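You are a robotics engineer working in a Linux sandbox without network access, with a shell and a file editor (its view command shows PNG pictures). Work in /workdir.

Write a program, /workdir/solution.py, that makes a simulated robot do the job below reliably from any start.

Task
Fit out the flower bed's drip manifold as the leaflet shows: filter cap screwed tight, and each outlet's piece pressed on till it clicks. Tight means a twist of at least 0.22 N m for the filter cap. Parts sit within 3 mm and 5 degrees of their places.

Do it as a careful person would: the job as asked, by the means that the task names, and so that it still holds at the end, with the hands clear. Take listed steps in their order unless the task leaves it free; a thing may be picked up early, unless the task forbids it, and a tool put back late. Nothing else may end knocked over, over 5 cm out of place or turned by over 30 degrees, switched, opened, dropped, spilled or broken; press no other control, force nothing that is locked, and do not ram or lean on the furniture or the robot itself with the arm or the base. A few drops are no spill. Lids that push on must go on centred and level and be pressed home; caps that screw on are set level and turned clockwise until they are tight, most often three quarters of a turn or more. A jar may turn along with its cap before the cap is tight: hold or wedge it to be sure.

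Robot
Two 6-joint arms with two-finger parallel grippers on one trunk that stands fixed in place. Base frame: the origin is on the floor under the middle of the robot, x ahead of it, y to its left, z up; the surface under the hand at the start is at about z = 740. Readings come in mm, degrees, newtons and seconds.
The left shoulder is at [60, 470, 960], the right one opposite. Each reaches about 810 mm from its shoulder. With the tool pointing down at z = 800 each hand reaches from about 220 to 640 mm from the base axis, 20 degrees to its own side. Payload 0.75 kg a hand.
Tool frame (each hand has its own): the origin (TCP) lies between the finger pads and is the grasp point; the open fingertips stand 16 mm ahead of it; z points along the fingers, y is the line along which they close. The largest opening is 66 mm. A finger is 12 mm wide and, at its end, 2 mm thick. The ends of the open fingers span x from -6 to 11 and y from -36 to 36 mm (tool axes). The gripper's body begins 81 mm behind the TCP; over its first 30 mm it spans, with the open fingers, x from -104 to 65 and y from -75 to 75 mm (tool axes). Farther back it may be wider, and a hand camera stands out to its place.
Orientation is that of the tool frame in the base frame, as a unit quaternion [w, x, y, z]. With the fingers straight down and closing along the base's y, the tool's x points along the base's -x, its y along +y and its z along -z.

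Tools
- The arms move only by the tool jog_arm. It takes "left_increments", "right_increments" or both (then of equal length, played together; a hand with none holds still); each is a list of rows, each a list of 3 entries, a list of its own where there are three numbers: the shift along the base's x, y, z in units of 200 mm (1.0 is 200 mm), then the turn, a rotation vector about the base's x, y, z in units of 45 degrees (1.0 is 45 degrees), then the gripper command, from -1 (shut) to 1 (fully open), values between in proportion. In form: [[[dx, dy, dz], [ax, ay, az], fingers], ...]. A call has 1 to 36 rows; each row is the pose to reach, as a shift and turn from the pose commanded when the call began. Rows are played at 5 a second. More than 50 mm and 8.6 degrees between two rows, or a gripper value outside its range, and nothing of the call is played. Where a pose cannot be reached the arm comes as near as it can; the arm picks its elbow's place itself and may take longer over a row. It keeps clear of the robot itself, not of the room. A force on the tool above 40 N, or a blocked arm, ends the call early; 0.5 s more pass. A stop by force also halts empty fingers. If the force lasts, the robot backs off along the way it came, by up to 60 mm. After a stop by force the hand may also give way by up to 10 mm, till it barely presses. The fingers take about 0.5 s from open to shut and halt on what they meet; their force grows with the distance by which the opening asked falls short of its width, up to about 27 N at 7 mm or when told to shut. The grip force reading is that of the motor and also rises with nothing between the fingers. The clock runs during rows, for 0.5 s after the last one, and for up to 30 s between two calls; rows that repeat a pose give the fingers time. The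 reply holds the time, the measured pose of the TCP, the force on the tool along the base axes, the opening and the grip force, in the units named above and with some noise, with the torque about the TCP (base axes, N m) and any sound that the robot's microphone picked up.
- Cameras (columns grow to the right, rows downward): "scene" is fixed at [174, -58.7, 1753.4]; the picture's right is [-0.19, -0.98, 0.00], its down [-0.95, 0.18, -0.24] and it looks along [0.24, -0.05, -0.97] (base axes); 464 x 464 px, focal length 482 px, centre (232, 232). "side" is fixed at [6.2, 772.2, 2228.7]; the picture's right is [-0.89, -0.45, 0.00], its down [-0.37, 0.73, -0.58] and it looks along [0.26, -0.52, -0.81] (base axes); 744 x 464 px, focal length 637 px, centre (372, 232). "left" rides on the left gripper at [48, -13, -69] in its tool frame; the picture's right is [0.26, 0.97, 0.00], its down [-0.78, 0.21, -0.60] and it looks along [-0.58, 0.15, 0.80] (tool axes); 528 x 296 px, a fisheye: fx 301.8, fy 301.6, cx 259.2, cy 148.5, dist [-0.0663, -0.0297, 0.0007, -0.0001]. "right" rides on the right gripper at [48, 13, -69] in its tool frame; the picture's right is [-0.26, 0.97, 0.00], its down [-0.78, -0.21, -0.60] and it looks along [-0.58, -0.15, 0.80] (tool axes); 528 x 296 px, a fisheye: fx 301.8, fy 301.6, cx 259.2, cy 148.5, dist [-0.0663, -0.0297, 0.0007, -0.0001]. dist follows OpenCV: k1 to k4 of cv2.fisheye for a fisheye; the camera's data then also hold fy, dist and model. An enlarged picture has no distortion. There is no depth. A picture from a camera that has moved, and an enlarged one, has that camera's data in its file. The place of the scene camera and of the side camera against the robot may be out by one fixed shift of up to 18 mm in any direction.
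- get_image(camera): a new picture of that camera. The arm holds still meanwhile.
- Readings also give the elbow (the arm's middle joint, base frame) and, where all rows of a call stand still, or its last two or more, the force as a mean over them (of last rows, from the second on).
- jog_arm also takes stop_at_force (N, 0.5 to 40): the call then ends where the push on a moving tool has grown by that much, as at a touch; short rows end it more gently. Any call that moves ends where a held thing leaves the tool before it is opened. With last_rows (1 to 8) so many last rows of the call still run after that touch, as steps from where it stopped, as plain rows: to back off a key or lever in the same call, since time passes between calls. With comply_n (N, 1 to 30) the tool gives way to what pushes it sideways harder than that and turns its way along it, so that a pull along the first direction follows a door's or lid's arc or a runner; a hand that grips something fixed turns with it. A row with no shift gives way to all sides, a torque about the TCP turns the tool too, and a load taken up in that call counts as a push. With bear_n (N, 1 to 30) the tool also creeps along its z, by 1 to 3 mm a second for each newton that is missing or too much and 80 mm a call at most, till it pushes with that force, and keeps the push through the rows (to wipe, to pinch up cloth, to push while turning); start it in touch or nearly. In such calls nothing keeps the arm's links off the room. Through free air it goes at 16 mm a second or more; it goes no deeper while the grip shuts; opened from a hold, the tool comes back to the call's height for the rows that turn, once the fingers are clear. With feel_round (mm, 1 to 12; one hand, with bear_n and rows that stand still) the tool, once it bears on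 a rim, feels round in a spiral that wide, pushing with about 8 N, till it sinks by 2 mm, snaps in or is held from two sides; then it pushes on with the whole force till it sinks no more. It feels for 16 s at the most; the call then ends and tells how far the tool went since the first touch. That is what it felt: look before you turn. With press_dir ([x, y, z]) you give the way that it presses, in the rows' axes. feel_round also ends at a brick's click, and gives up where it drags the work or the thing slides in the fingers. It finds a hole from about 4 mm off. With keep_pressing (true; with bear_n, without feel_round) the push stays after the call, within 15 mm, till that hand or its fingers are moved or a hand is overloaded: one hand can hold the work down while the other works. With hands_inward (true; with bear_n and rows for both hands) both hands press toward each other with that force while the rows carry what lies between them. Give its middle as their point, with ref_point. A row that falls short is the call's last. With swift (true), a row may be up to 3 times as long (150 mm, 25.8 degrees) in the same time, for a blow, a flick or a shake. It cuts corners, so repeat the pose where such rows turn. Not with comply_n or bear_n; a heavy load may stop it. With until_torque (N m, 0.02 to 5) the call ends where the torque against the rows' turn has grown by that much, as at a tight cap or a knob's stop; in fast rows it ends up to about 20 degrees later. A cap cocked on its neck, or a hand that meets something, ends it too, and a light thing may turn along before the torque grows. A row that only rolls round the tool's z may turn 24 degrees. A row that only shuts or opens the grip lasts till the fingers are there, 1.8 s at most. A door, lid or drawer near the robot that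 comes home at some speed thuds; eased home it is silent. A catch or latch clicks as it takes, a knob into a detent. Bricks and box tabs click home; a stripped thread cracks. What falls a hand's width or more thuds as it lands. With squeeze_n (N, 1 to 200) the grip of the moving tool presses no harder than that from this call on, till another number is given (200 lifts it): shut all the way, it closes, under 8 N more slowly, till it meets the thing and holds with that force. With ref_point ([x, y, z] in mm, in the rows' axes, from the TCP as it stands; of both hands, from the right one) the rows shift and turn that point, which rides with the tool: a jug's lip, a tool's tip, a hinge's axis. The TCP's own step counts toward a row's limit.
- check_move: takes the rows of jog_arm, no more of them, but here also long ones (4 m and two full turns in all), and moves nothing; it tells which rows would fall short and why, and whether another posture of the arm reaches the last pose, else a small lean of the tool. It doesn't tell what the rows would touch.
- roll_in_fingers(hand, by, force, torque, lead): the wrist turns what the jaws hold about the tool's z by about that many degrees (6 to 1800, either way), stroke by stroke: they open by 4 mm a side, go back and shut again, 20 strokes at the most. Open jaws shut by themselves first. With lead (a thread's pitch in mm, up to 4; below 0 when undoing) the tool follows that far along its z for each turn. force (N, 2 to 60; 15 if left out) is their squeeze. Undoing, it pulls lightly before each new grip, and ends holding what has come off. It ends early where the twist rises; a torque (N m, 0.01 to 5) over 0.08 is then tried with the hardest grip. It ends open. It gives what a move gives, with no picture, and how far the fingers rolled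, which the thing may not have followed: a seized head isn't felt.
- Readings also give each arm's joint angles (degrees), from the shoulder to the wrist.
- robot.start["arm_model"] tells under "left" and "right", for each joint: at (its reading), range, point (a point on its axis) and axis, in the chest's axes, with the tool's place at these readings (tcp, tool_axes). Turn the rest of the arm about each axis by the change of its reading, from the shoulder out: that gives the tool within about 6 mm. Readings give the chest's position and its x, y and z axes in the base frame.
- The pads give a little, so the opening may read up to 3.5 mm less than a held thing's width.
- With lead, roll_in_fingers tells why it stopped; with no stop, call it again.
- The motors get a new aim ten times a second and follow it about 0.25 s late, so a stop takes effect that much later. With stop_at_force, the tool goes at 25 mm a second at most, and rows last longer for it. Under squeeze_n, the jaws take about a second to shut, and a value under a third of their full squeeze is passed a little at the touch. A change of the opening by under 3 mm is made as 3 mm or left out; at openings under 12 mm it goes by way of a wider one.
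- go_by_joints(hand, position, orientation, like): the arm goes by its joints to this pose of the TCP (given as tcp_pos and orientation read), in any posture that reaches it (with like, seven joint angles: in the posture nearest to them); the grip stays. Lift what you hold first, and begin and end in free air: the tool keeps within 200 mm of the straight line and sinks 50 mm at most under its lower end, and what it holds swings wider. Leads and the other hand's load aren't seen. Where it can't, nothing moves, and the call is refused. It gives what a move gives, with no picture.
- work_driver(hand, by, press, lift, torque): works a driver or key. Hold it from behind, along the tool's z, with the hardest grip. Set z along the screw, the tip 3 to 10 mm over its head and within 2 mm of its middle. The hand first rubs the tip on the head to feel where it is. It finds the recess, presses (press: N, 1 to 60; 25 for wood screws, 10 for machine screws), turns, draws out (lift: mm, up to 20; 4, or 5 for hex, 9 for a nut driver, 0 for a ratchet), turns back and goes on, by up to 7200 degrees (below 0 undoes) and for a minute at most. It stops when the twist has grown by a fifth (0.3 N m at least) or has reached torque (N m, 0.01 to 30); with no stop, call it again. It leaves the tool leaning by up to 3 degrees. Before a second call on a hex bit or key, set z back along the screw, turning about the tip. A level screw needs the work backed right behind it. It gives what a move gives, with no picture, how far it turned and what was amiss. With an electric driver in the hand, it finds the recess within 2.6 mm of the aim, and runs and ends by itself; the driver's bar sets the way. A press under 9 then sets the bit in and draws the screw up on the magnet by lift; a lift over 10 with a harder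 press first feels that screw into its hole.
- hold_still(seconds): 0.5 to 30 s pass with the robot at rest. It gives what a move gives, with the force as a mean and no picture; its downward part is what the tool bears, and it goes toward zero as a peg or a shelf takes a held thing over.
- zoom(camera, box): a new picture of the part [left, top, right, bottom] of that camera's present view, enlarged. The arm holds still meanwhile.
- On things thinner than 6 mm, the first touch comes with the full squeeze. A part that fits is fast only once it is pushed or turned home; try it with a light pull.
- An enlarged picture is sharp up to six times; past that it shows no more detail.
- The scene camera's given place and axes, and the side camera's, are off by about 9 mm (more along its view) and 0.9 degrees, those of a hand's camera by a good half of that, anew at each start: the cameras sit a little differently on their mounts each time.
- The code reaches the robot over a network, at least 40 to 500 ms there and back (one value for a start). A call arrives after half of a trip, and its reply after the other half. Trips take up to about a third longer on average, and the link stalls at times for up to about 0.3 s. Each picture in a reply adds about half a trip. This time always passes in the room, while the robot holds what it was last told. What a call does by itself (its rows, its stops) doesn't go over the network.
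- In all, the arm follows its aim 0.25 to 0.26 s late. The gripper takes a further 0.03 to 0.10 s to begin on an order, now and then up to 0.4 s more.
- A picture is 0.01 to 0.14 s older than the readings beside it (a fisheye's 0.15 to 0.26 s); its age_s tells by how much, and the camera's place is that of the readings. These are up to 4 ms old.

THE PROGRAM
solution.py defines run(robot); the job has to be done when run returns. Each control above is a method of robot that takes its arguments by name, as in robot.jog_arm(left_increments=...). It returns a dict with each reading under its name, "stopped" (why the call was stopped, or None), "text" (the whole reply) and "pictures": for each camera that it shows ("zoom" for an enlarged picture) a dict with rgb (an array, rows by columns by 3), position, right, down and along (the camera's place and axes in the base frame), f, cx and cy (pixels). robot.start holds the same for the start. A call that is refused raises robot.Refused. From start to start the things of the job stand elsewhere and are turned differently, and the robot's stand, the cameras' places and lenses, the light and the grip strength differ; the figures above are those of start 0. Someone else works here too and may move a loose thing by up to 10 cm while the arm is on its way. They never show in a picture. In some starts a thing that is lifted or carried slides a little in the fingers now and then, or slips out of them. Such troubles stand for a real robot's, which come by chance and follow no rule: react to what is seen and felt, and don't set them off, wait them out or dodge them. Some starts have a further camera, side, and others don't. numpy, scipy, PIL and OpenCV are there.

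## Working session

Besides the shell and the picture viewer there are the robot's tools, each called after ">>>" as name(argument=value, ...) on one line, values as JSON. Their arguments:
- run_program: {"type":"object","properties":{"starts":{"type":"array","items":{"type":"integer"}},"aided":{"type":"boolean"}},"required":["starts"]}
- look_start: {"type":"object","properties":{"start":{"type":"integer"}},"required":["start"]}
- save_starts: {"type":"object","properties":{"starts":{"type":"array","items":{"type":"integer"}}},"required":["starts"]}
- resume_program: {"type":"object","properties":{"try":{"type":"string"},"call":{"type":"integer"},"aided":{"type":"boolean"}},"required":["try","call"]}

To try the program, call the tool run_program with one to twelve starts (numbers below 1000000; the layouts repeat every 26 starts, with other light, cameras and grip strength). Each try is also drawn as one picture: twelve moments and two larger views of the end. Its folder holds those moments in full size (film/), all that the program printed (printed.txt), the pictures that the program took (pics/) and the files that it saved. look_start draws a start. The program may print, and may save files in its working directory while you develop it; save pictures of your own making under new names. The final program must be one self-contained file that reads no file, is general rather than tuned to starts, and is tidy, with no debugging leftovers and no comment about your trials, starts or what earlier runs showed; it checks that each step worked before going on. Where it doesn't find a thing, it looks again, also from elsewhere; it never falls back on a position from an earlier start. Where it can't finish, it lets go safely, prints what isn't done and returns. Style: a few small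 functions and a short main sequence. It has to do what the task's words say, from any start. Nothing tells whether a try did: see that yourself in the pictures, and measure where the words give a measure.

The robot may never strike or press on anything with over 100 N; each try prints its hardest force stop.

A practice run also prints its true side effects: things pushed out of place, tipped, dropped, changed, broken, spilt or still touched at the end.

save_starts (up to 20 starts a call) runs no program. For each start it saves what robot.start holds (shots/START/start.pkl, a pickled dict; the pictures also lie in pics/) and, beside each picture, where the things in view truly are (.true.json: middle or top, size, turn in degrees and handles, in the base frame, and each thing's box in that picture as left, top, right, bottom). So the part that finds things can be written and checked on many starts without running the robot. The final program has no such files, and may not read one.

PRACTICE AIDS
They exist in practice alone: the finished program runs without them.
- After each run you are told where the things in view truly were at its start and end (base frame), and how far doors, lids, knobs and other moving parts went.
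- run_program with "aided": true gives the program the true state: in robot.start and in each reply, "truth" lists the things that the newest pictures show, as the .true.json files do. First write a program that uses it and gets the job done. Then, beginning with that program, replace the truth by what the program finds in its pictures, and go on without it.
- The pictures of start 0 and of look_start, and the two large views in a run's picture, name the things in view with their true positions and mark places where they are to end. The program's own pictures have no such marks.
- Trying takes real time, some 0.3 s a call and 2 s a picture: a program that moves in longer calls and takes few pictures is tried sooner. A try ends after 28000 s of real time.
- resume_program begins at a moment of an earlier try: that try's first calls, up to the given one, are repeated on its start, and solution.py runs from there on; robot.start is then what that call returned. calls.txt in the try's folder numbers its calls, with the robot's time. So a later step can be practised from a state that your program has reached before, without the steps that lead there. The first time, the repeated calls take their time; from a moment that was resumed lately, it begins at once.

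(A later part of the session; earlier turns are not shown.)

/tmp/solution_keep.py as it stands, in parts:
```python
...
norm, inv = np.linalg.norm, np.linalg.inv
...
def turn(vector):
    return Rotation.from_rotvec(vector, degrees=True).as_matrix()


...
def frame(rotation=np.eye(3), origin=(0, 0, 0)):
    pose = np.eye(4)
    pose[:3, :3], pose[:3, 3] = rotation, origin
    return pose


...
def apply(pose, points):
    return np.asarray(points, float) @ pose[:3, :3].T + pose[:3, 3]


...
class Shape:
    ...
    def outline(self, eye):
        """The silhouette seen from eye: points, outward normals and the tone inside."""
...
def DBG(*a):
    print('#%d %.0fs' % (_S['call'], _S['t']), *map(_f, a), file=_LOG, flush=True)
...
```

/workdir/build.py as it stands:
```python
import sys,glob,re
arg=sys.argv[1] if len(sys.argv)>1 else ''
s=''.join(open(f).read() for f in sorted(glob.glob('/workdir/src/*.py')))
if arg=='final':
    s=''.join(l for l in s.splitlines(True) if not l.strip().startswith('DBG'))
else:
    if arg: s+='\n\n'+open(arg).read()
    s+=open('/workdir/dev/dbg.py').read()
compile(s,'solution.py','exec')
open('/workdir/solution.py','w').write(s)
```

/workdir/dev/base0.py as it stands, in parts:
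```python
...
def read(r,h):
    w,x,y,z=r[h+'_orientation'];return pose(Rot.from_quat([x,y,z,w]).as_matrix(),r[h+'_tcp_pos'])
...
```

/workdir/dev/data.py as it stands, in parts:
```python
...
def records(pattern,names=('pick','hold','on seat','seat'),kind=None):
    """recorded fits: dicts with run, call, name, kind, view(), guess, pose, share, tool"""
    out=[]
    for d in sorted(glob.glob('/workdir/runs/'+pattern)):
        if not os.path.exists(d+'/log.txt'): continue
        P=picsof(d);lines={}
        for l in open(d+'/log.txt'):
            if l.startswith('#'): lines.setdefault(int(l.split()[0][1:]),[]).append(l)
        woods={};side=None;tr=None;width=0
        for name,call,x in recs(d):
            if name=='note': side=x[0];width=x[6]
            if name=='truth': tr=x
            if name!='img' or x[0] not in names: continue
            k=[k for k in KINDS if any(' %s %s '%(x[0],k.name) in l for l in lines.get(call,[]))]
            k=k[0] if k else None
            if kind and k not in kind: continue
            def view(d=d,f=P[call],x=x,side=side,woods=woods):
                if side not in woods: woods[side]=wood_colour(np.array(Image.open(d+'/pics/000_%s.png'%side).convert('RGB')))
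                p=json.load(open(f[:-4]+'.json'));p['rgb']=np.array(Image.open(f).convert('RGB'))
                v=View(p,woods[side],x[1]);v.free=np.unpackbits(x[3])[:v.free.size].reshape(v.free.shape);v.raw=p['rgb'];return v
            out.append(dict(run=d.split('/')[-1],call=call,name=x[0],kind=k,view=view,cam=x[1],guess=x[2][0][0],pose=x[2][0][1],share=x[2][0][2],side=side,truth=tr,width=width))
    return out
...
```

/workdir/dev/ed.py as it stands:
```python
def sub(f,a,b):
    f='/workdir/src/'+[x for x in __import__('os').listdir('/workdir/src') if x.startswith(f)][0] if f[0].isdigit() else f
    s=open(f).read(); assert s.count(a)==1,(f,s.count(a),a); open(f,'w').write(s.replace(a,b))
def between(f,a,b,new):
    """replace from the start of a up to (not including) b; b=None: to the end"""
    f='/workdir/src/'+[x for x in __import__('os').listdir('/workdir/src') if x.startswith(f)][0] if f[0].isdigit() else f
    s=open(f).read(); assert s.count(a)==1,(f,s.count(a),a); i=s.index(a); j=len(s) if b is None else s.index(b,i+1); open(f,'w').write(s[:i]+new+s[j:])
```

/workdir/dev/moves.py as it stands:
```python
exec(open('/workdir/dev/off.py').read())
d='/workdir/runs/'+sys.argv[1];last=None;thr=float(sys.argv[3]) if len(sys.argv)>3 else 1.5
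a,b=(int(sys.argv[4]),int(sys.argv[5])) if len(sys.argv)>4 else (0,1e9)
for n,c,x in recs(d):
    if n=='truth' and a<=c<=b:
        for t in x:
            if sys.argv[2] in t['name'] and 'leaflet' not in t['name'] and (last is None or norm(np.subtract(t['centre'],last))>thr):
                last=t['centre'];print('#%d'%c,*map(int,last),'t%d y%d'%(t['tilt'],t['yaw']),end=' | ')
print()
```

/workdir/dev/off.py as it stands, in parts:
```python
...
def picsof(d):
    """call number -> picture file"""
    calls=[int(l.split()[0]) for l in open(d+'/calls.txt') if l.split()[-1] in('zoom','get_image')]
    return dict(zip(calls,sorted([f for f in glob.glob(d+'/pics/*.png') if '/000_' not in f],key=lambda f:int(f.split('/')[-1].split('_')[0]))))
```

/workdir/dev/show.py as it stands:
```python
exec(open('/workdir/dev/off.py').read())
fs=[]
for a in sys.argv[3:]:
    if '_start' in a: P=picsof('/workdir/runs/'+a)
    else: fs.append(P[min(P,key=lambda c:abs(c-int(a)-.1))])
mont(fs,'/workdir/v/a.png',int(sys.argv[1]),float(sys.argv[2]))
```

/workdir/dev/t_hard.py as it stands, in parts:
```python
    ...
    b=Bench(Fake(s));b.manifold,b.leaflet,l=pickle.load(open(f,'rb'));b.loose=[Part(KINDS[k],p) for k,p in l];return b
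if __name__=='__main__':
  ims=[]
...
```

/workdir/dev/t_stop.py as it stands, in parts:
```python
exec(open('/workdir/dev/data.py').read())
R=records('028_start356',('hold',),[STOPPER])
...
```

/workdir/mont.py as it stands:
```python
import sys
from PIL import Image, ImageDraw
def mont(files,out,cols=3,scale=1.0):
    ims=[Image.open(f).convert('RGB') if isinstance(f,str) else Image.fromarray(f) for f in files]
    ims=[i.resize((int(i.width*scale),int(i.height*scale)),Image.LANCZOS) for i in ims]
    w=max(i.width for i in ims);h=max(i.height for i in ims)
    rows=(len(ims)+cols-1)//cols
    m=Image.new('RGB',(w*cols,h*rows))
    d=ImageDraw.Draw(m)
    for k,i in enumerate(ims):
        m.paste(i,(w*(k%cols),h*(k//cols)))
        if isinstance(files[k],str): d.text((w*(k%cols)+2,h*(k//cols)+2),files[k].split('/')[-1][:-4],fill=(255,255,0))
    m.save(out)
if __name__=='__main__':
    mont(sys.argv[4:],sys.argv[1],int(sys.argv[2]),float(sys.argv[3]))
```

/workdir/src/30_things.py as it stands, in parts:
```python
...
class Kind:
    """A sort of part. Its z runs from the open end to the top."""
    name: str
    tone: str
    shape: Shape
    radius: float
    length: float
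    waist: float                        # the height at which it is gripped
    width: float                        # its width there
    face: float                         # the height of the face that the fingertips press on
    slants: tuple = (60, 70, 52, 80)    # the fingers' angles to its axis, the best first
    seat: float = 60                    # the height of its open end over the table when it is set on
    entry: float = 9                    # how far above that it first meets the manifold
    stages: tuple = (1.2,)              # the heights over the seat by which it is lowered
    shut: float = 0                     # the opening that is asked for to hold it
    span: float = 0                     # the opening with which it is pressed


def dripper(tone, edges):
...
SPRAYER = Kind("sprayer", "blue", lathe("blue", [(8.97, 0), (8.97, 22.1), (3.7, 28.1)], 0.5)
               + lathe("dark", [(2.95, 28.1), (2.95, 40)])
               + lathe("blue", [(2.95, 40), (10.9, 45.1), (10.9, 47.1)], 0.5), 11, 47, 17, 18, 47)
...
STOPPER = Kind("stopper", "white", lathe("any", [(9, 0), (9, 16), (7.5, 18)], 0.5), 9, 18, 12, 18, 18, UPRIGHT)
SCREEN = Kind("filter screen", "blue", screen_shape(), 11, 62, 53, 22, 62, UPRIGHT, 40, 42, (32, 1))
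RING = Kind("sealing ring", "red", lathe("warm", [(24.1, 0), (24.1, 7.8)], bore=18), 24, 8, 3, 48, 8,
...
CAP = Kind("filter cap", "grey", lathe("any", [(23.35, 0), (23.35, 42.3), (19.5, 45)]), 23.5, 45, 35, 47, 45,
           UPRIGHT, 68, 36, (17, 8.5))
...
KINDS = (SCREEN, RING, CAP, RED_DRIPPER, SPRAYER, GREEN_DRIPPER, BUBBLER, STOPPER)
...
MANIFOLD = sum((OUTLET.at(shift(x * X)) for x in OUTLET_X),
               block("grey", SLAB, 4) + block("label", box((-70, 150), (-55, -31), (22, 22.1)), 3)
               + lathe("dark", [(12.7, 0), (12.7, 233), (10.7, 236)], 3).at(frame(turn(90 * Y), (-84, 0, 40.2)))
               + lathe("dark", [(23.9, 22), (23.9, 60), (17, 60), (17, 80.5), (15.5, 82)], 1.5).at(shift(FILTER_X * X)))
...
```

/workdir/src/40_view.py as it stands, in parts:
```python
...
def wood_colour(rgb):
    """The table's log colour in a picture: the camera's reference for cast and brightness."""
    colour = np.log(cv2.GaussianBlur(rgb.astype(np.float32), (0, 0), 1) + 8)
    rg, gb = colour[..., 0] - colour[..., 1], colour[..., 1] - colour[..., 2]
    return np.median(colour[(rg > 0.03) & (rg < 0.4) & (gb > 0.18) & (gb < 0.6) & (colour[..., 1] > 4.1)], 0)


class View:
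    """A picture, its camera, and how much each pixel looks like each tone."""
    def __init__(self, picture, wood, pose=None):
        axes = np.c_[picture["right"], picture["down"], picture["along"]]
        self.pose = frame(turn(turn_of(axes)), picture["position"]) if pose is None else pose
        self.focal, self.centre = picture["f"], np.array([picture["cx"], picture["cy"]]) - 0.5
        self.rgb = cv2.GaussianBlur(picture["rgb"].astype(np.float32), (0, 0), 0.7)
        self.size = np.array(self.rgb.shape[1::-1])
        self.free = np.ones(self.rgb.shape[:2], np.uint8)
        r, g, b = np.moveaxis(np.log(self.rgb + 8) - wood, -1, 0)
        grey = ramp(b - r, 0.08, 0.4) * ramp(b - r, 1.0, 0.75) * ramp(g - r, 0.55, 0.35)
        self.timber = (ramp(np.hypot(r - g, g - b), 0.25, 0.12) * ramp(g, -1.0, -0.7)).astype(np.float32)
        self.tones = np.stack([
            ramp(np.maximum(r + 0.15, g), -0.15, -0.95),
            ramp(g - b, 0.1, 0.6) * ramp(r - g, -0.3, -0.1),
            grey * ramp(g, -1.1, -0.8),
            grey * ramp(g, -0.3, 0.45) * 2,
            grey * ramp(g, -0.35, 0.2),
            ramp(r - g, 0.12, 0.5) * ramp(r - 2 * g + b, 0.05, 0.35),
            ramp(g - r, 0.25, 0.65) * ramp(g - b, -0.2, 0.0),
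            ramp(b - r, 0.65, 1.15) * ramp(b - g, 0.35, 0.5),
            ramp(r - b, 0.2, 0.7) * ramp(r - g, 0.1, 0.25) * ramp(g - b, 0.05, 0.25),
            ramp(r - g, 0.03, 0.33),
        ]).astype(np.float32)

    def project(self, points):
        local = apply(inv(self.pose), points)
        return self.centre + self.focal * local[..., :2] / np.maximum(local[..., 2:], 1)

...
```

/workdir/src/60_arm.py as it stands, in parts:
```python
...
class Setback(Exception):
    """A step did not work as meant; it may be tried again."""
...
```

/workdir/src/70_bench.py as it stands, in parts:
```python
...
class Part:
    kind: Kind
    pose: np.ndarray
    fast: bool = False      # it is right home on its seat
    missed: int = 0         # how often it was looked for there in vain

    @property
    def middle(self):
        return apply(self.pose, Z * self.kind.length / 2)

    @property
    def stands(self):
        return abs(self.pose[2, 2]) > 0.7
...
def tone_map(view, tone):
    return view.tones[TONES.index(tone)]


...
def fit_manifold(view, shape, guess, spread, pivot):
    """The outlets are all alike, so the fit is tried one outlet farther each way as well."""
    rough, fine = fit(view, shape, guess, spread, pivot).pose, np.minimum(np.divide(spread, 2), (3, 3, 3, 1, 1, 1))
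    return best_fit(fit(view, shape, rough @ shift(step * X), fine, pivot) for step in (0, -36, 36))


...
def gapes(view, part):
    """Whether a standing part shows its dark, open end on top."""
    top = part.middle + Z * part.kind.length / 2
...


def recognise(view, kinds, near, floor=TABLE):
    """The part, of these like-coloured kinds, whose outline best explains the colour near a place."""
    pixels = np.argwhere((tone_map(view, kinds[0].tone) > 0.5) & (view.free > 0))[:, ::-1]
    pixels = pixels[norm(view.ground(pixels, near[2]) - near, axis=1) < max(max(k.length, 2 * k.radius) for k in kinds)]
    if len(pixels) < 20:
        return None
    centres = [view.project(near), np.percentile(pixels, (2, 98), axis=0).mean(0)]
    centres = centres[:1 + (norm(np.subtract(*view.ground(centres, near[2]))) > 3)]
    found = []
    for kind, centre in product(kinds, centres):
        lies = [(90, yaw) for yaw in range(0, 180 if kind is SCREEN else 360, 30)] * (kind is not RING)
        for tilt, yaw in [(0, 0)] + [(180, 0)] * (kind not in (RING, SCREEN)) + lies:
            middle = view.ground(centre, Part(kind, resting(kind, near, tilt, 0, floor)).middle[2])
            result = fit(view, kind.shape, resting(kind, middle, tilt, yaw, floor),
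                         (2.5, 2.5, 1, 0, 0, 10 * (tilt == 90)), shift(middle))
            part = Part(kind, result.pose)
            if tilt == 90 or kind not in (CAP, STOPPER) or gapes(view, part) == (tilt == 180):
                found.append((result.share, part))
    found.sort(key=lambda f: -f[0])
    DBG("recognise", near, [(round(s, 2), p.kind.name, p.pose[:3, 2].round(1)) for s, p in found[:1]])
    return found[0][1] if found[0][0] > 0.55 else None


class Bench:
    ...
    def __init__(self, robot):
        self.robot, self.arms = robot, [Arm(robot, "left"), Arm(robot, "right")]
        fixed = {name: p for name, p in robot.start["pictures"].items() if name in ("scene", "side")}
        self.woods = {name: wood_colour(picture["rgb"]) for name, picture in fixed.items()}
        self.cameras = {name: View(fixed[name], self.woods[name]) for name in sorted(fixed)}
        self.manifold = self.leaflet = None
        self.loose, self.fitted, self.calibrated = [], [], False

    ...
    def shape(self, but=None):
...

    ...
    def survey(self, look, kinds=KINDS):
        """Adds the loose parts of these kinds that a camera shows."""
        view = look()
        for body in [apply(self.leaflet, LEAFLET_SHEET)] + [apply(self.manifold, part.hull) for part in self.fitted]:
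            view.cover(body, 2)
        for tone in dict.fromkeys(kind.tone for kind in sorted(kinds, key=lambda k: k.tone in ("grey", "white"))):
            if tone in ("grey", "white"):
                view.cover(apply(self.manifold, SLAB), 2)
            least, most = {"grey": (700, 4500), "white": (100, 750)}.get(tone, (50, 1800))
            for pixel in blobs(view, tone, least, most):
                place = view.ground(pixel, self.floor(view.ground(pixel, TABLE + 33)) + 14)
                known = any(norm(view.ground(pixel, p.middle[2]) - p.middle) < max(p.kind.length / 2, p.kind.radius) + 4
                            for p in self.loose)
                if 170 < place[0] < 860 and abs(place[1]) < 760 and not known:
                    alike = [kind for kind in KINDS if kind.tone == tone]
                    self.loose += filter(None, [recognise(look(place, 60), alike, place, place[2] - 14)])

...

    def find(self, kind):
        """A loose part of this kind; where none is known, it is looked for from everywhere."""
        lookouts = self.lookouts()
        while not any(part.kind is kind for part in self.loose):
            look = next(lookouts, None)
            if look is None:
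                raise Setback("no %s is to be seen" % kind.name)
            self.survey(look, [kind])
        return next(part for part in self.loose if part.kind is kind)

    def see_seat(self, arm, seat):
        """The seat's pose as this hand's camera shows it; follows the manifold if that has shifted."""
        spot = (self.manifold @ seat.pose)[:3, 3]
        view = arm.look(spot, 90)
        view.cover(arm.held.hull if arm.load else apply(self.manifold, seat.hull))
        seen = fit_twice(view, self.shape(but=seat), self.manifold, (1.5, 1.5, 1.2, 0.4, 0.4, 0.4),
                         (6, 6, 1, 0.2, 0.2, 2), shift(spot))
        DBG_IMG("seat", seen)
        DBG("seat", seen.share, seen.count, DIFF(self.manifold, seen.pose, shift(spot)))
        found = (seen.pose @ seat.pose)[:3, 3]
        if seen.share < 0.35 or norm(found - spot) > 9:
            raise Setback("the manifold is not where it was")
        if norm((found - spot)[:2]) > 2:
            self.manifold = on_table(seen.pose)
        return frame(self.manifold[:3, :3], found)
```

```bash
cd /workdir; for s in 356 390 417 423; do echo == $s; grep -E "TOPPLED|PLAN (stopper|filter|green)|SETBACK|recognise.*(stopper|cap|screen)" runs/029_start$s/log.txt | cut -c1-130; done; python3 dev/moves.py 029_start423 ring 3; grep -v " mv " runs/029_start423/log.txt | grep -B12 -A8 "SETBACK" | cut -c1-160
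```

```text
== 356
#49 151s recognise [394.34 -80.64 754.  ] [(0.76, 'filter screen', ([0., 0., 1.]))]
#55 151s recognise [591.85 204.92 754.  ] [(0.76, 'filter cap', ([0., 0., 1.]))]
#56 151s recognise [ 470.14 -278.65  754.  ] [(0.95, 'stopper', ([0., 0., 1.]))]
#70 203s TOPPLED stopper [ 451.17 -270.2   749.98] [ 0. -1.  0.]
#84 241s TOPPLED filter screen [405.46 -44.24 753.12] [-1. -0. -0.]
#101 291s TOPPLED filter cap [586.14 225.31 764.67] [-0.5   0.86 -0.  ]
#118 339s TOPPLED green dripper [ 360.59 -314.34  756.14] [-0. -0.  1.]
#125 349s recognise [433.1  -43.99 754.  ] [(0.74, 'filter screen', ([ 1., -0.,  0.]))]
#131 349s recognise [587.92 225.43 754.  ] [(0.94, 'filter cap', ([-0.5,  0.9,  0. ]))]
#132 349s recognise [ 452.82 -270.64  754.  ] [(0.99, 'stopper', ([ 0., -1.,  0.]))]
#132 349s PLAN filter screen left 0.29 False
#200 519s PLAN filter cap left 0.50 False
#426 981s PLAN green dripper right 0.55 True
#440 1014s PLAN green dripper left 0.69 False
#565 1332s PLAN stopper right 0.12 True
#581 1380s PLAN stopper left 0.09 False
== 390
#50 148s recognise [535.68 204.86 754.  ] [(0.73, 'filter screen', ([0., 0., 1.]))]
#56 148s recognise [641.5 240.8 754. ] [(0.76, 'filter cap', ([0., 0., 1.]))]
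#57 148s recognise [ 576.04 -431.24  754.  ] [(0.96, 'stopper', ([0., 0., 1.]))]
#71 202s TOPPLED stopper [ 585.27 -449.73  750.78] [-0.86  0.5  -0.  ]
#86 248s TOPPLED filter screen [539.98 135.1  752.94] [-0.  1. -0.]
#100 287s TOPPLED filter cap [630.83 224.04 766.29] [-0.49  0.87 -0.01]
#100 287s PLAN filter screen left 0.18 False
#104 302s SETBACK the fingers do not get round the filter screen
#113 317s recognise [540.72 110.64 754.  ] [(0.68, 'filter screen', ([-0.,  1.,  0.]))]
#119 317s recognise [638.02 228.14 754.  ] [(0.89, 'filter cap', ([-0.5,  0.9,  0. ]))]
#120 317s recognise [ 581.96 -450.2   754.  ] [(0.99, 'stopper', ([-0.9,  0.5,  0. ]))]
#120 317s PLAN filter screen left 0.29 False
#176 458s PLAN filter cap left 0.51 False
#449 1034s PLAN green dripper right 0.60 False
#556 1297s PLAN stopper right 0.22 False
== 417
#49 152s recognise [559.5  265.21 754.  ] [(0.71, 'filter screen', ([0., 0., 1.]))]
#55 152s recognise [462.04 353.73 754.  ] [(0.78, 'filter cap', ([0., 0., 1.]))]
#56 152s recognise [758.97 698.14 754.  ] [(0.02, 'filter cap', ([ 0.8, -0.6,  0. ]))]
#57 152s recognise [ 623.21 -211.18  754.  ] [(0.92, 'stopper', ([0., 0., 1.]))]
#71 208s TOPPLED stopper [ 631.33 -224.52  749.82] [-0.87  0.5  -0.  ]
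#86 255s TOPPLED filter screen [586.26 269.89 751.78] [-0.  1.  0.]
#102 297s TOPPLED filter cap [450.95 359.43 763.05] [ 0.87 -0.5   0.  ]
#118 344s TOPPLED green dripper [ 496.36 -179.91  756.59] [-0.01 -0.    1.  ]
#125 354s recognise [585.71 244.71 754.  ] [(0.61, 'filter screen', ([-0.,  1.,  0.]))]
#131 354s recognise [445.77 363.89 754.  ] [(0.78, 'filter cap', ([ 0.9, -0.5,  0. ]))]
#132 354s recognise [758.61 698.11 754.  ] [(0.11, 'filter cap', ([0.4, 0.9, 0. ]))]
#133 354s recognise [ 629.8  -226.13  754.  ] [(0.99, 'stopper', ([-0.9,  0.5,  0. ]))]
#133 354s PLAN filter screen left 0.30 False
#188 497s PLAN filter cap left 0.45 False
#401 949s PLAN green dripper right 0.69 False
#507 1203s PLAN stopper right 0.27 False
== 423
#49 143s recognise [399.59  86.65 754.  ] [(0.69, 'filter screen', ([0., 0., 1.]))]
#55 143s recognise [453.73 128.03 754.  ] [(0.75, 'filter cap', ([0., 0., 1.]))]
#56 143s recognise [556.62 -81.61 754.  ] [(0.94, 'stopper', ([0., 0., 1.]))]
#57 143s recognise [310.42 651.92 754.  ] [(0.58, 'stopper', ([-1., -0.,  0.]))]
#71 190s TOPPLED stopper [540.99 -88.94 750.98] [ 0.   -1.   -0.01]
#88 238s TOPPLED filter screen [360.89 178.94 753.44] [-0.5  -0.87  0.  ]
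#101 273s TOPPLED filter cap [450.6  134.6  764.66] [-0.87 -0.5   0.  ]
#119 323s TOPPLED green dripper [ 629.84 -179.85  754.82] [0. 0. 1.]
#126 332s recognise [344.27 157.81 754.  ] [(0.65, 'filter screen', ([0.5, 0.9, 0. ]))]
#132 332s recognise [455.57 139.55 754.  ] [(0.92, 'filter cap', ([-0.9, -0.5,  0. ]))]
#133 332s recognise [537.12 -90.15 754.  ] [(0.9, 'stopper', ([-0., -1.,  0.]))]
#134 332s recognise [310.14 651.93 754.  ] [(0.61, 'stopper', ([-1., -0.,  0.]))]
#134 332s PLAN filter screen left 0.12 True
#150 383s PLAN filter screen right 0.23 True
#167 430s PLAN filter screen right 0.30 False
#229 564s SETBACK the sealing ring is not seen in the fingers
#249 589s recognise [456.11 139.63 754.  ] [(0.91, 'filter cap', ([-0.9, -0.5,  0. ]))]
#250 589s recognise [537.29 -89.9  754.  ] [(0.88, 'stopper', ([-0., -1.,  0.]))]
#251 589s recognise [310.42 651.92 754.  ] [(0.61, 'stopper', ([1., 0., 0.]))]
#296 709s PLAN filter cap left 0.24 True
#312 754s PLAN filter cap right 0.43 True
#330 806s PLAN filter cap right 0.55 False
#587 1288s PLAN green dripper right 0.69 False
#680 1499s PLAN stopper right 0.28 False
#1 622 244 744 t0 y81 | #260 620 244 763 t0 y85 | #262 269 0 767 t0 y-45 | #264 271 -2 744 t0 y-45 | #279 270 -3 761 t0 y-43 | #281 432 -229 864 t2 y41 | #282 435 -230 855 t2 y41 | #285 435 -230 851 t1 y41 | #287 435 -232 830 t2 y41 | #289 434 -231 820 t2 y42 | #292 435 -232 804 t0 y34 | 
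#208 513s lower filter screen [-0.06  0.03  0.26] w 20.50
#209 513s hold filter screen 0.84 61.67 [ 0.1  0.1 -0.3 -0.  -0.5  0.2] width 20.50 33.40
#209 513s gap -1.01
#209 513s lowered [-0.76 -0.01  1.15] 1.02
#212 519s poise right 0.99 0.00
#214 525s seat 0.54 225.65 [ 0.1  0.1  0.4 -0.1 -0.1 -0.1]
#215 525s on seat filter screen 0.89 119.86 [ 0.1  0.1 -0.3 -0.5  0.4 -0. ]
#215 525s PLAN sealing ring left 0.53 True
#219 542s pick sealing ring 0.84 [-1.7 -0.7 -0.1  0.   0.   0. ]
#227 561s gripped 33.20 2.10 [ 3.66 -0.6   2.24] 12.00
#229 564s hold sealing ring 0.32 78.40 [ 3.2  0.1  2.1  0.3 11.5  0.2] width 36.30 0.10
#229 564s gap 1.42
#229 564s SETBACK the sealing ring is not seen in the fingers
#232 567s furniture scene 0.64 [ 414.64 -119.45  740.12] 101.17 0.03 [ 513.96 -783.66  740.1 ] -44.04
#233 567s furniture side 0.64 [ 414.64 -119.45  740.12] 101.17 0.71 [696.81  64.26 738.49] 1.66
#241 589s furniture scene 0.64 [ 414.64 -119.44  740.16] 101.17 0.79 [702.83  63.44 736.98] 1.84
#243 589s recognise [ 366.16 -350.81  754.  ] [(0.92, 'sprayer', ([-1. ,  0.1,  0. ]))]
#244 589s recognise [ 607.39 -363.17  754.  ] [(0.94, 'red dripper', ([0.2, 1. , 0. ]))]
#245 589s recognise [613.11 250.32 754.  ] [(0.88, 'sealing ring', ([0., 0., 1.]))]
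#246 589s recognise [ 242.25 -250.07  754.  ] [(0.94, 'red dripper', ([0.7, 0.7, 0. ]))]
#247 589s recognise [ 628.1  -180.35  754.  ] [(0.83, 'green dripper', ([0., 0., 1.]))]
```

```bash
cd /workdir; python3 dev/show.py 3 0.7 029_start423 47 57 229; grep " recognise " runs/02[1-9]_start*/log.txt | python3 -c "
import sys,re,collections
D=collections.defaultdict(list)
for l in sys.stdin:
    m=re.search(r'runs/(\S+)/log.txt:#(\d+) \d+s recognise \[ *([-\d.]+) +([-\d.]+) .*\] \[\(([\d.]+), .([a-z ]+).',l)
    if m: D[m[6]].append((float(m[5]),m[1].replace('_start','/')+'#'+m[2],int(float(m[3])),int(float(m[4]))))
for k,v in D.items(): print(k,len(v),[x for x in sorted(v) if x[0]>.3][:9])
"
```

```text
filter screen 60 [(0.61, '029/417#125', 585, 244), (0.65, '029/423#126', 344, 157), (0.66, '028/109#47', 574, 395), (0.68, '028/224#47', 308, -51), (0.68, '029/390#113', 540, 110), (0.69, '027/21#51', 563, 90), (0.69, '028/260#50', 520, 205), (0.69, '029/423#49', 399, 86), (0.7, '027/12#53', 454, 342)]
sprayer 119 [(0.67, '023/1#52', 552, 258), (0.67, '025/1#52', 552, 258), (0.68, '026/1#49', 553, 259), (0.89, '023/9#154', 515, -436), (0.89, '023/9#194', 515, -436), (0.89, '023/9#52', 515, -436), (0.89, '023/9#74', 515, -436), (0.89, '023/9#94', 515, -436), (0.9, '023/9#114', 515, -436)]
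sealing ring 143 [(0.67, '028/289#49', 403, 370), (0.76, '028/224#49', 488, 434), (0.78, '028/82#48', 372, 393), (0.79, '026/11#53', 273, 14), (0.79, '029/390#53', 355, 93), (0.79, '029/417#52', 466, 258), (0.8, '023/1#55', 464, 259), (0.8, '025/1#55', 464, 258), (0.8, '026/1#52', 465, 259)]
red dripper 294 [(0.31, '024/25#341', 567, 107), (0.67, '028/356#424', 294, -134), (0.84, '028/109#287', 416, 123), (0.85, '028/109#288', 577, 132), (0.86, '028/109#49', 577, 132), (0.89, '023/0#51', 536, -324), (0.89, '023/5#309', 575, 132), (0.89, '023/5#99', 575, 132), (0.89, '024/0#170', 536, -324)]
green dripper 116 [(0.81, '027/20#56', 471, -336), (0.83, '028/337#52', 413, -66), (0.83, '029/423#130', 628, -180), (0.83, '029/423#247', 628, -180), (0.84, '023/5#102', 472, -217), (0.84, '023/5#223', 472, -217), (0.84, '023/5#267', 472, -217), (0.84, '023/5#311', 472, -216), (0.84, '023/5#90', 472, -217)]
bubbler 116 [(0.89, '024/25#244', 341, -460), (0.89, '024/25#359', 341, -460), (0.89, '026/14#53', 522, -382), (0.9, '021/25#113', 341, -460), (0.9, '021/25#144', 342, -460), (0.9, '021/25#177', 341, -460), (0.9, '021/25#209', 341, -460), (0.9, '021/25#242', 342, -460), (0.9, '021/25#274', 342, -460)]
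filter cap 145 [(0.31, '026/10#459', 820, 15), (0.31, '026/12#239', 177, 420), (0.31, '026/12#328', 179, 422), (0.31, '028/109#291', 803, 227), (0.32, '026/12#169', 178, 418), (0.32, '026/12#378', 178, 422), (0.32, '028/289#52', 854, 310), (0.33, '023/0#55', 811, -356), (0.33, '028/197#54', 721, -109)]
stopper 155 [(0.31, '028/260#58', 782, 92), (0.35, '023/9#61', 836, -72), (0.42, '023/1#119', 642, 695), (0.42, '023/1#137', 642, 695), (0.42, '023/1#218', 642, 695), (0.42, '023/1#317', 641, 695), (0.42, '023/1#364', 641, 695), (0.42, '023/1#62', 641, 695), (0.42, '025/1#62', 642, 695)]
```

View /workdir/v/a.png

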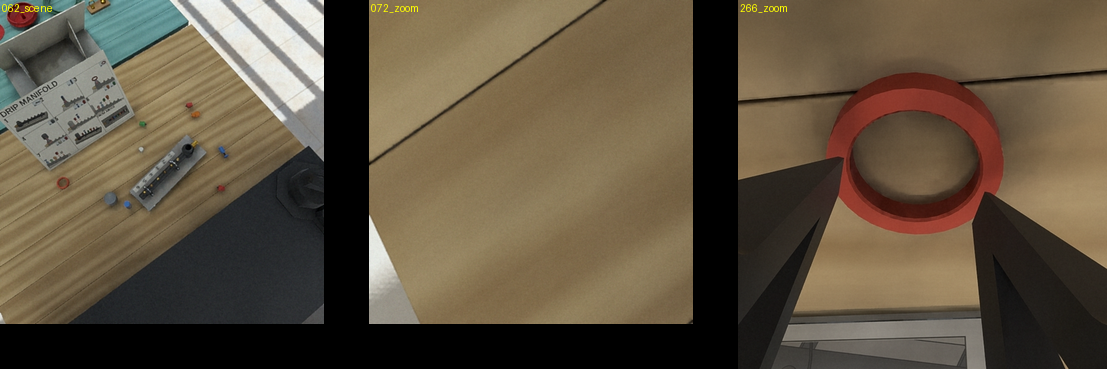

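```bash
cd /workdir && grep -E "recognise|PLAN|SETBACK" runs/026_start1/log.txt | head -22 | cut -c1-130;  grep " recognise " runs/02[1-9]_start*/log.txt | grep stopper | python3 -c "
import sys,re,collections
v=[]
for l in sys.stdin:
    m=re.search(r'runs/(\S+)/log.txt:#(\d+) \d+s recognise \[ *([-\d.]+) +([-\d.]+) .*\] \[\(([\d.]+), .([a-z ]+).',l)
    if m: v.append((float(m[5]),m[1].replace('_start','/')+'#'+m[2],int(float(m[3])),int(float(m[4]))))
print([x for x in sorted(v) if .43<x[0]<.88])
"
```

```text
#48 154s recognise [ 338.65 -272.93  754.  ] [(0.92, 'sprayer', ([0.4, 0.9, 0. ]))]
#49 154s recognise [553.28 259.05 754.  ] [(0.68, 'sprayer', ([0., 0., 1.]))]
#50 154s recognise [ 447.24 -380.17  754.  ] [(0.95, 'red dripper', ([ 0.4, -0.9,  0. ]))]
#51 154s recognise [ 404.73 -240.85  754.  ] [(0.92, 'red dripper', ([-0.9,  0.3,  0. ]))]
#52 154s recognise [465.01 259.42 754.  ] [(0.8, 'sealing ring', ([0., 0., 1.]))]
#53 154s recognise [ 489.51 -230.31  754.  ] [(0.92, 'green dripper', ([-0.2, -1. ,  0. ]))]
#54 154s recognise [333.22 -12.48 754.  ] [(0.95, 'bubbler', ([-0.9,  0.4,  0. ]))]
#55 154s recognise [460.32 351.27 754.  ] [(0.67, 'filter cap', ([0., 0., 1.]))]
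#56 154s recognise [701.72 186.75 754.  ] [(0.48, 'filter cap', ([ 1. , -0.1,  0. ]))]
#57 154s recognise [ 623.23 -211.02  754.  ] [(0.91, 'stopper', ([0., 0., 1.]))]
#58 154s recognise [642.6  696.32 754.  ] [(0.42, 'stopper', ([1., 0., 0.]))]
#61 154s recognise [573.17 223.32 754.  ] [(0.71, 'filter screen', ([0., 0., 1.]))]
#61 154s PLAN filter screen left 0.69 False
#91 252s PLAN sealing ring left 0.77 False
#117 309s PLAN filter cap left 0.93 False
#264 610s PLAN red dripper right 0.72 False
#305 716s PLAN sprayer right 0.72 False
#334 789s PLAN green dripper right 0.71 False
#365 867s PLAN bubbler right 0.81 True
#381 908s PLAN bubbler right 0.87 False
#410 975s PLAN red dripper right 0.69 False
#445 1061s PLAN stopper right 0.46 False
[(0.45, '028/197#58', 665, 600), (0.51, '023/1#61', 731, 371), (0.51, '025/1#61', 731, 371), (0.58, '029/423#57', 310, 651), (0.61, '029/423#134', 310, 651), (0.61, '029/423#251', 310, 651), (0.67, '026/9#410', 858, 201), (0.67, '026/9#56', 858, 201), (0.74, '026/9#411', 858, 171)]
```

```bash
cd /workdir && sed -n 40,140p dev/off.py; ls shots | tr '\n' ' '
```

```text
        for k,v in zip(free,x): dims[k]+=v
        for item,(A,B,a,spread) in zip(items,back): item[1]=nudged(item[3],A@(a-B@x)*spread)@item[1]
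    print({k:round(float(v),2) for k,v in dims.items()},np.array(shares))
def defish(p,f=300,n=528,cy=330):
    u,v=np.meshgrid((np.arange(n)+.5-264)/f,(np.arange(n)+.5-cy)/f);r=np.hypot(u,v);t=np.arctan(r);k=p['dist'];td=t*(1+k[0]*t**2+k[1]*t**4+k[2]*t**6+k[3]*t**8)
    im=cv2.remap(p['rgb'],(p['cx']-.5+p['f']*td*u/r).astype(np.float32),(p['cy']-.5+p['fy']*td*v/r).astype(np.float32),cv2.INTER_CUBIC,borderMode=cv2.BORDER_REPLICATE)
    return {**p,'rgb':im,'f':f,'cx':264,'cy':cy}
def readp(r,h):
    w,x,y,z=r[h+'_orientation'];return frame(Rotation.from_quat([x,y,z,w]).as_matrix(),r[h+'_tcp_pos'])
def truth(s):
    th={}
    for f in sorted(glob.glob(f'/workdir/shots/{s%26}/pics/*.true.json')):
        for t in json.load(open(f))['things']: th[(t['name'],tuple(t['centre']))]=t
    return list(th.values())
def truthM(s):
    t=[t for t in truth(s) if t['name']=='drip manifold'][0];return frame(turn(t['yaw']*Z),(*t['centre'][:2],740))
def recs(d):
    f=open(d+'/rec.pkl','rb');out=[]
    while True:
        try: out.append(pickle.load(f))
        except EOFError: return out
def startof(s): return pickle.load(open(f'/workdir/shots/{s%26}/start.pkl','rb'))
class Fake:
    def __init__(s,n): s.start=startof(n)
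def true_bench(s):
    b=Bench(Fake(s));b.manifold=truthM(s)
    f=find_leaflet(b.cameras['scene']);b.leaflet=frame(turn(heading(f.pose[:3,0])*Z),(*f.pose[:2,3],TABLE))
    order={'filter screen':[SCREEN],'sealing ring':[RING],'filter cap':[CAP],'dripper':[RED_DRIPPER,GREEN_DRIPPER,RED_DRIPPER],'sprayer':[SPRAYER],'bubbler':[BUBBLER],'stopper':[STOPPER]}
    for t in truth(s):
        if order.get(t['name']):
            k=order[t['name']].pop(0)
            b.loose.append(Part(k,resting(k,t['centre'],90 if t['tilt']>45 else 0,t['yaw']+(-102 if k is SPRAYER else 180))))
    return b
STEPS_=[(SCREEN,FILTER_X),(RING,FILTER_X),(CAP,FILTER_X),*zip(OUTLET_PIECES,OUTLET_X)]
def picsof(d):
    """call number -> picture file"""
    calls=[int(l.split()[0]) for l in open(d+'/calls.txt') if l.split()[-1] in('zoom','get_image')]
    return dict(zip(calls,sorted([f for f in glob.glob(d+'/pics/*.png') if '/000_' not in f],key=lambda f:int(f.split('/')[-1].split('_')[0]))))
0 1 10 11 12 13 14 15 16 17 18 19 2 20 21 22 23 24 25 3 4 5 6 7 8 9 
```

```bash
cd /workdir && cat > dev/t_rec.py <<'E'
exec(open('/workdir/dev/data.py').read())
import re
def pic(f):
    p=json.load(open(f[:-4]+'.json'));p['rgb']=np.array(Image.open(f).convert('RGB'));return p
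def cases(pattern):
    for d in sorted(glob.glob('/workdir/runs/'+pattern)):
        P=picsof(d);L=open(d+'/log.txt').read()
        m=re.search(r'calibrated \[ *([-\d.]+) +([-\d.]+) +740. *\] ([-\d.]+)',L);M=frame(turn(float(m[3])*Z),(float(m[1]),float(m[2]),740))
        wood=wood_colour(pic(d+'/pics/000_scene.png')['rgb'])
        v=View(pic(P[int(re.search(r'#(\d+) \d+s camera scene',L)[1])]),wood)
        pose=M@inv(fit_manifold(v,MANIFOLD,M,(9,9,14,.6,.6,.7),v.pose).pose)@v.pose;done=[]
        for m in re.finditer(r'#(\d+) \d+s recognise \[ *([-\d.]+) +([-\d.]+) +([-\d.]+) *\] \[\(([\d.]+), .([a-z ]+).',L):
            p=pic(P[int(m[1])]);near=np.array([float(m[i]) for i in (2,3,4)])
            if norm(np.array(p['position'])-v.pose[:3,3])>1 or any(norm(near-q)<5 for q in done) or float(m[5])<.4: continue
            done.append(near)
            yield d.split('/')[-1].replace('_start','/')+'#'+m[1],View(p,wood,pose),near,[k for k in KINDS if k.name==m[6]][0],float(m[5])
if __name__=='__main__':
  _fit=fit
  for name,v,near,k,share in cases(sys.argv[1]):
    if k.tone not in ('blue','grey','white') or (k in (SPRAYER,STOPPER) and share>.86): continue
    log=[]
    def fit(view,shape,*a):
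        r=_fit(view,shape,*a);log.append((r,[q for q in KINDS if q.shape is shape][0]));return r
    recognise(v,[q for q in KINDS if q.tone==k.tone],near,near[2]-14);fit=_fit
    B={}
    for r,q in sorted(log,key=lambda x:-x[0].share): B.setdefault((q.name[-6:],int(round(r.pose[2,2]))),(r,q))
    out=[]
    for key,(r,q) in list(B.items())[:2]:
        mask=np.zeros_like(v.free);cv2.fillConvexPoly(mask,cv2.convexHull(v.project(Part(q,r.pose).hull).astype(np.int32)),1)
        n=len(q.shape.outline(apply(inv(r.pose),v.pose[:3,3]))[0])
        out.append('%s%d %.2f vis%.2f fill%.2f'%(*key,r.share,r.count/max(r.share,1e-9)/n,tone_map(v,q.tone)[mask>0].mean()))
    print(name,near[:2].astype(int),' | '.join(out[:2 if k.tone=='blue' else 1]),flush=True)
E
(timeout 560 python3 dev/t_rec.py '02[67]_start*' > /tmp/r1.txt & timeout 560 python3 dev/t_rec.py '02[89]_start*' > /tmp/r2.txt; wait); cat /tmp/r1.txt /tmp/r2.txt | grep -E "screen|prayer" | sed 's/ vis1.00//g' | awk '{$2="";$3="";print}' | cut -c1-90; cat /tmp/r1.txt /tmp/r2.txt | grep -vE "screen|prayer" | grep -vE "cap-?[01] 0\.[7-9]"
```

```text
026/1#49   prayer1 0.68 fill0.75 | screen1 0.67 fill0.70
026/10#50   screen1 0.79 fill0.59 | prayer-1 0.27 fill0.58
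026/11#49   screen1 0.71 fill0.57 | prayer-1 0.30 fill0.50
026/12#53   screen1 0.71 fill0.56 | prayer1 0.42 fill0.55
026/13#47   screen1 0.73 fill0.58 | prayer1 0.53 fill0.63
026/14#47   screen1 0.80 fill0.58 | prayer1 0.30 fill0.55
026/8#47   screen1 0.72 fill0.62 | prayer1 0.51 fill0.68
026/9#47   screen1 0.75 fill0.61 | prayer1 0.49 fill0.66
027/12#53   screen1 0.70 fill0.56 | prayer1 0.49 fill0.60
027/17#47   screen1 0.81 fill0.58 | prayer1 0.41 fill0.64
027/18#47   screen1 0.75 fill0.65 | prayer1 0.52 fill0.71
027/20#51   screen1 0.81 fill0.54 | prayer0 0.34 fill0.51
027/21#51   screen1 0.81 fill0.63 | prayer1 0.40 fill0.66
027/22#48   screen1 0.66 fill0.55 | prayer1 0.34 fill0.60
027/23#48   screen1 0.73 fill0.74 | prayer1 0.55 fill0.80
027/24#46   screen1 0.75 fill0.57 | prayer1 0.25 fill0.52
028/109#47   screen1 0.66 fill0.74 | prayer1 0.53 fill0.79
028/136#47   screen1 0.82 fill0.67 | prayer1 0.31 fill0.71
028/163#50   screen1 0.76 fill0.58 | prayer1 0.38 fill0.62
028/197#48   screen1 0.76 fill0.59 | prayer1 0.47 fill0.63
028/224#47   screen1 0.68 fill0.69 | prayer1 0.59 fill0.74
028/253#47   screen1 0.83 fill0.65 | prayer1 0.34 fill0.67
028/260#50   screen1 0.69 fill0.65 | prayer1 0.55 fill0.71
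028/289#46   screen1 0.81 fill0.73 | prayer1 0.46 fill0.77
028/337#47   screen1 0.80 fill0.68 | prayer1 0.45 fill0.73
028/356#50   screen1 0.76 fill0.71 | prayer1 0.53 fill0.76
028/54#49   screen1 0.78 fill0.66 | prayer1 0.43 fill0.71
028/82#45   screen1 0.79 fill0.71 | prayer1 0.50 fill0.76
029/356#49   screen1 0.76 fill0.71 | prayer1 0.53 fill0.76
029/356#125   screen0 0.74 fill0.42 | prayer0 0.41 fill0.35
029/390#50   screen1 0.73 fill0.61 | prayer-1 0.29 fill0.61
029/390#113   screen0 0.68 fill0.41 | prayer0 0.30 fill0.32
029/417#49   screen1 0.71 fill0.66 | prayer1 0.59 fill0.73
029/417#125   screen0 0.61 vis0.83 fill0.38 | prayer-1 0.35 fill0.38
029/423#49   screen1 0.69 fill0.69 | prayer1 0.50 fill0.75
029/423#126   screen0 0.65 fill0.41 | prayer1 0.32 fill0.42
026/1#55 [460 351] er cap1 0.67 vis1.00 fill0.91
026/1#56 [701 186] er cap0 0.47 vis1.00 fill0.73
026/1#58 [642 696] topper0 0.43 vis0.53 fill1.00
026/12#59 [674 171] er cap1 0.64 vis1.00 fill0.94
026/12#168 [500  45] er cap1 0.65 vis1.00 fill0.91
026/14#54 [481 161] er cap1 0.67 vis1.00 fill0.90
026/9#56 [858 201] topper0 0.67 vis0.62 fill0.53
026/9#408 [857 270] er cap0 0.45 vis0.64 fill0.71
026/9#411 [858 171] topper0 0.74 vis0.51 fill0.56
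027/12#59 [675 172] er cap1 0.65 vis1.00 fill0.94
027/21#59 [249 562] er cap0 0.44 vis0.48 fill0.95
027/22#54 [563 253] er cap1 0.68 vis1.00 fill0.88
027/24#54 [ 707 -117] topper0 0.42 vis1.00 fill0.95
028/197#58 [665 600] topper0 0.45 vis0.39 fill0.64
028/253#54 [555 713] er cap0 0.42 vis0.48 fill0.91
029/423#57 [310 651] topper0 0.58 vis0.44 fill0.96
```

```bash
cd /workdir && cat > /tmp/e.py <<'E'
exec(open('/workdir/dev/ed.py').read())
sub('70','''    fast: bool = False      # it is right home on its seat
''','''    trust: float = 1.0      # how sure it is that it lies there
    fast: bool = False      # it is right home on its seat
''')
sub('70','''            part = Part(kind, result.pose)
            if tilt == 90 or kind not in (CAP, STOPPER) or gapes(view, part) == (tilt == 180):
                found.append((result.share, part))
    found.sort(key=lambda f: -f[0])
    DBG("recognise", near, [(round(s, 2), p.kind.name, p.pose[:3, 2].round(1)) for s, p in found[:1]])
    return found[0][1] if found[0][0] > 0.55 else None
''','''            whole = len(kind.shape.outline(apply(inv(result.pose), view.pose[:3, 3]))[0])
            part = Part(kind, result.pose, result.count / (kind.crisp * whole + 1))
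            if tilt == 90 or kind not in (CAP, STOPPER) or gapes(view, part) == (tilt == 180):
                found.append(part)
    part = surest(found)
    DBG("recognise", near, [(round(part.trust, 2), part.kind.name, part.pose[:3, 2].round(1))])
    return part if part.trust > 0.52 else None
''')
sub('70','''def recognise(view''','''def surest(parts):
    return max(parts, key=lambda part: part.trust)


def recognise(view''')
sub('30','''    span: float = 0                     # the opening with which it is pressed
''','''    span: float = 0                     # the opening with which it is pressed
    crisp: float = 1                    # the share of its outline that shows well from afar
''')
sub('30','UPRIGHT, 40, 42, (32, 1))','UPRIGHT, 40, 42, (32, 1), crisp=0.8)')
sub('70','self.loose, self.fitted, self.calibrated = [], [], False','self.loose, self.fitted, self.tried, self.calibrated = [], [], [], False')
sub('70','''                            for p in self.loose)
''','''                            for p in self.loose if p.kind in kinds or p.trust > 0.8)
''')
between('70','    def find(self, kind):','    def see_seat(','''    def find(self, kind):
        """The surest loose part of this kind. Places that were tried before count for less, and while
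        there is no likely part it is looked for from everywhere."""
        def trust(part):
            return part.trust * (part.kind is kind) * 0.85 ** sum(norm(part.middle - place) < 15 for place in self.tried)

        lookouts = self.lookouts()
        while max(map(trust, self.loose), default=0) < 0.5 and (look := next(lookouts, None)):
            self.survey(look, [kind])
        if not any(map(trust, self.loose)):
            raise Setback("no %s is to be seen" % kind.name)
        part = max(self.loose, key=trust)
        self.tried.append(part.middle)
        return part

''')
sub('70','''def surest(parts):
    return max(parts, key=lambda part: part.trust)


''','')
sub('70','part = surest(found)','part = max(found, key=lambda part: part.trust)')
E
python3 /tmp/e.py; cat dev/ed.py; sed -n '/def find(self/,/def see_seat/p' src/70_bench.py; python3 --version
cat > dev/t_rec2.py <<'E'
__name__='x';exec(open('/workdir/dev/t_rec.py').read())
import collections;D=collections.defaultdict(list)
for name,v,near,k,share in cases(sys.argv[1]):
    p=recognise(v,[q for q in KINDS if q.tone==k.tone],near,near[2]-14)
    if (p is None)!=(share<=.55) or p and p.kind is not k: print(name,near[:2].astype(int),k.name,share,'->',p and (p.kind.name,round(p.trust,2)))
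    if p: D[p.kind.name].append(round(p.trust,2))
for k,v in D.items(): print(k,len(v),[float(x) for x in sorted(v)[:4]])
E
(timeout 570 python3 dev/t_rec2.py '026_start*' > /tmp/r1.txt & timeout 570 python3 dev/t_rec2.py '029_start*' > /tmp/r2.txt; wait); cat /tmp/r1.txt /tmp/r2.txt
```

```text
def sub(f,a,b):
    f='/workdir/src/'+[x for x in __import__('os').listdir('/workdir/src') if x.startswith(f)][0] if f[0].isdigit() else f
    s=open(f).read(); assert s.count(a)==1,(f,s.count(a),a); open(f,'w').write(s.replace(a,b))
def between(f,a,b,new):
    """replace from the start of a up to (not including) b; b=None: to the end"""
    f='/workdir/src/'+[x for x in __import__('os').listdir('/workdir/src') if x.startswith(f)][0] if f[0].isdigit() else f
    s=open(f).read(); assert s.count(a)==1,(f,s.count(a),a); i=s.index(a); j=len(s) if b is None else s.index(b,i+1); open(f,'w').write(s[:i]+new+s[j:])
    def find(self, kind):
        """The surest loose part of this kind. Places that were tried before count for less, and while
        there is no likely part it is looked for from everywhere."""
        def trust(part):
            return part.trust * (part.kind is kind) * 0.85 ** sum(norm(part.middle - place) < 15 for place in self.tried)

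        lookouts = self.lookouts()
        while max(map(trust, self.loose), default=0) < 0.5 and (look := next(lookouts, None)):
            self.survey(look, [kind])
        if not any(map(trust, self.loose)):
            raise Setback("no %s is to be seen" % kind.name)
        part = max(self.loose, key=trust)
        self.tried.append(part.middle)
        return part

    def see_seat(self, arm, seat):
Python 3.13.15
026/1#49 [553 259] sprayer 0.68 -> ('filter screen', np.float64(0.83))
026/9#56 [858 201] stopper 0.67 -> None
026/9#411 [858 171] stopper 0.74 -> None
sprayer 8 [0.9, 0.92, 0.92, 0.93]
filter screen 8 [0.83, 0.88, 0.88, 0.89]
red dripper 17 [0.88, 0.89, 0.89, 0.91]
sealing ring 8 [0.79, 0.8, 0.86, 0.86]
green dripper 8 [0.86, 0.87, 0.88, 0.88]
bubbler 8 [0.89, 0.93, 0.93, 0.93]
filter cap 9 [0.64, 0.65, 0.67, 0.67]
stopper 9 [0.91, 0.96, 0.97, 0.98]
029/423#57 [310 651] stopper 0.58 -> None
sprayer 4 [0.92, 0.93, 0.94, 0.94]
filter screen 8 [0.63, 0.8, 0.85, 0.86]
red dripper 8 [0.92, 0.93, 0.94, 0.94]
sealing ring 4 [0.79, 0.79, 0.86, 0.89]
green dripper 7 [0.83, 0.83, 0.84, 0.85]
bubbler 4 [0.93, 0.94, 0.95, 0.95]
filter cap 8 [0.75, 0.75, 0.75, 0.77]
stopper 8 [0.89, 0.92, 0.94, 0.94]
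```

```bash
cd /workdir; python3 mont.py v/a.png 3 0.9 runs/028_start{54,82,109,136,163,197,224,253,260,289,337,356}/leaflet.png; python3 build.py; ls runs/028_start54 | grep -v "^d0"; grep -h "heard" runs/02[6-9]_start*/log.txt | sed 's/.*heard/heard/' | sort | uniq -c
```

```text
calls.txt
film
film.png
leaflet.png
log.txt
pics
printed.txt
rec.pkl
solution.py
    185 heard: snap']
```

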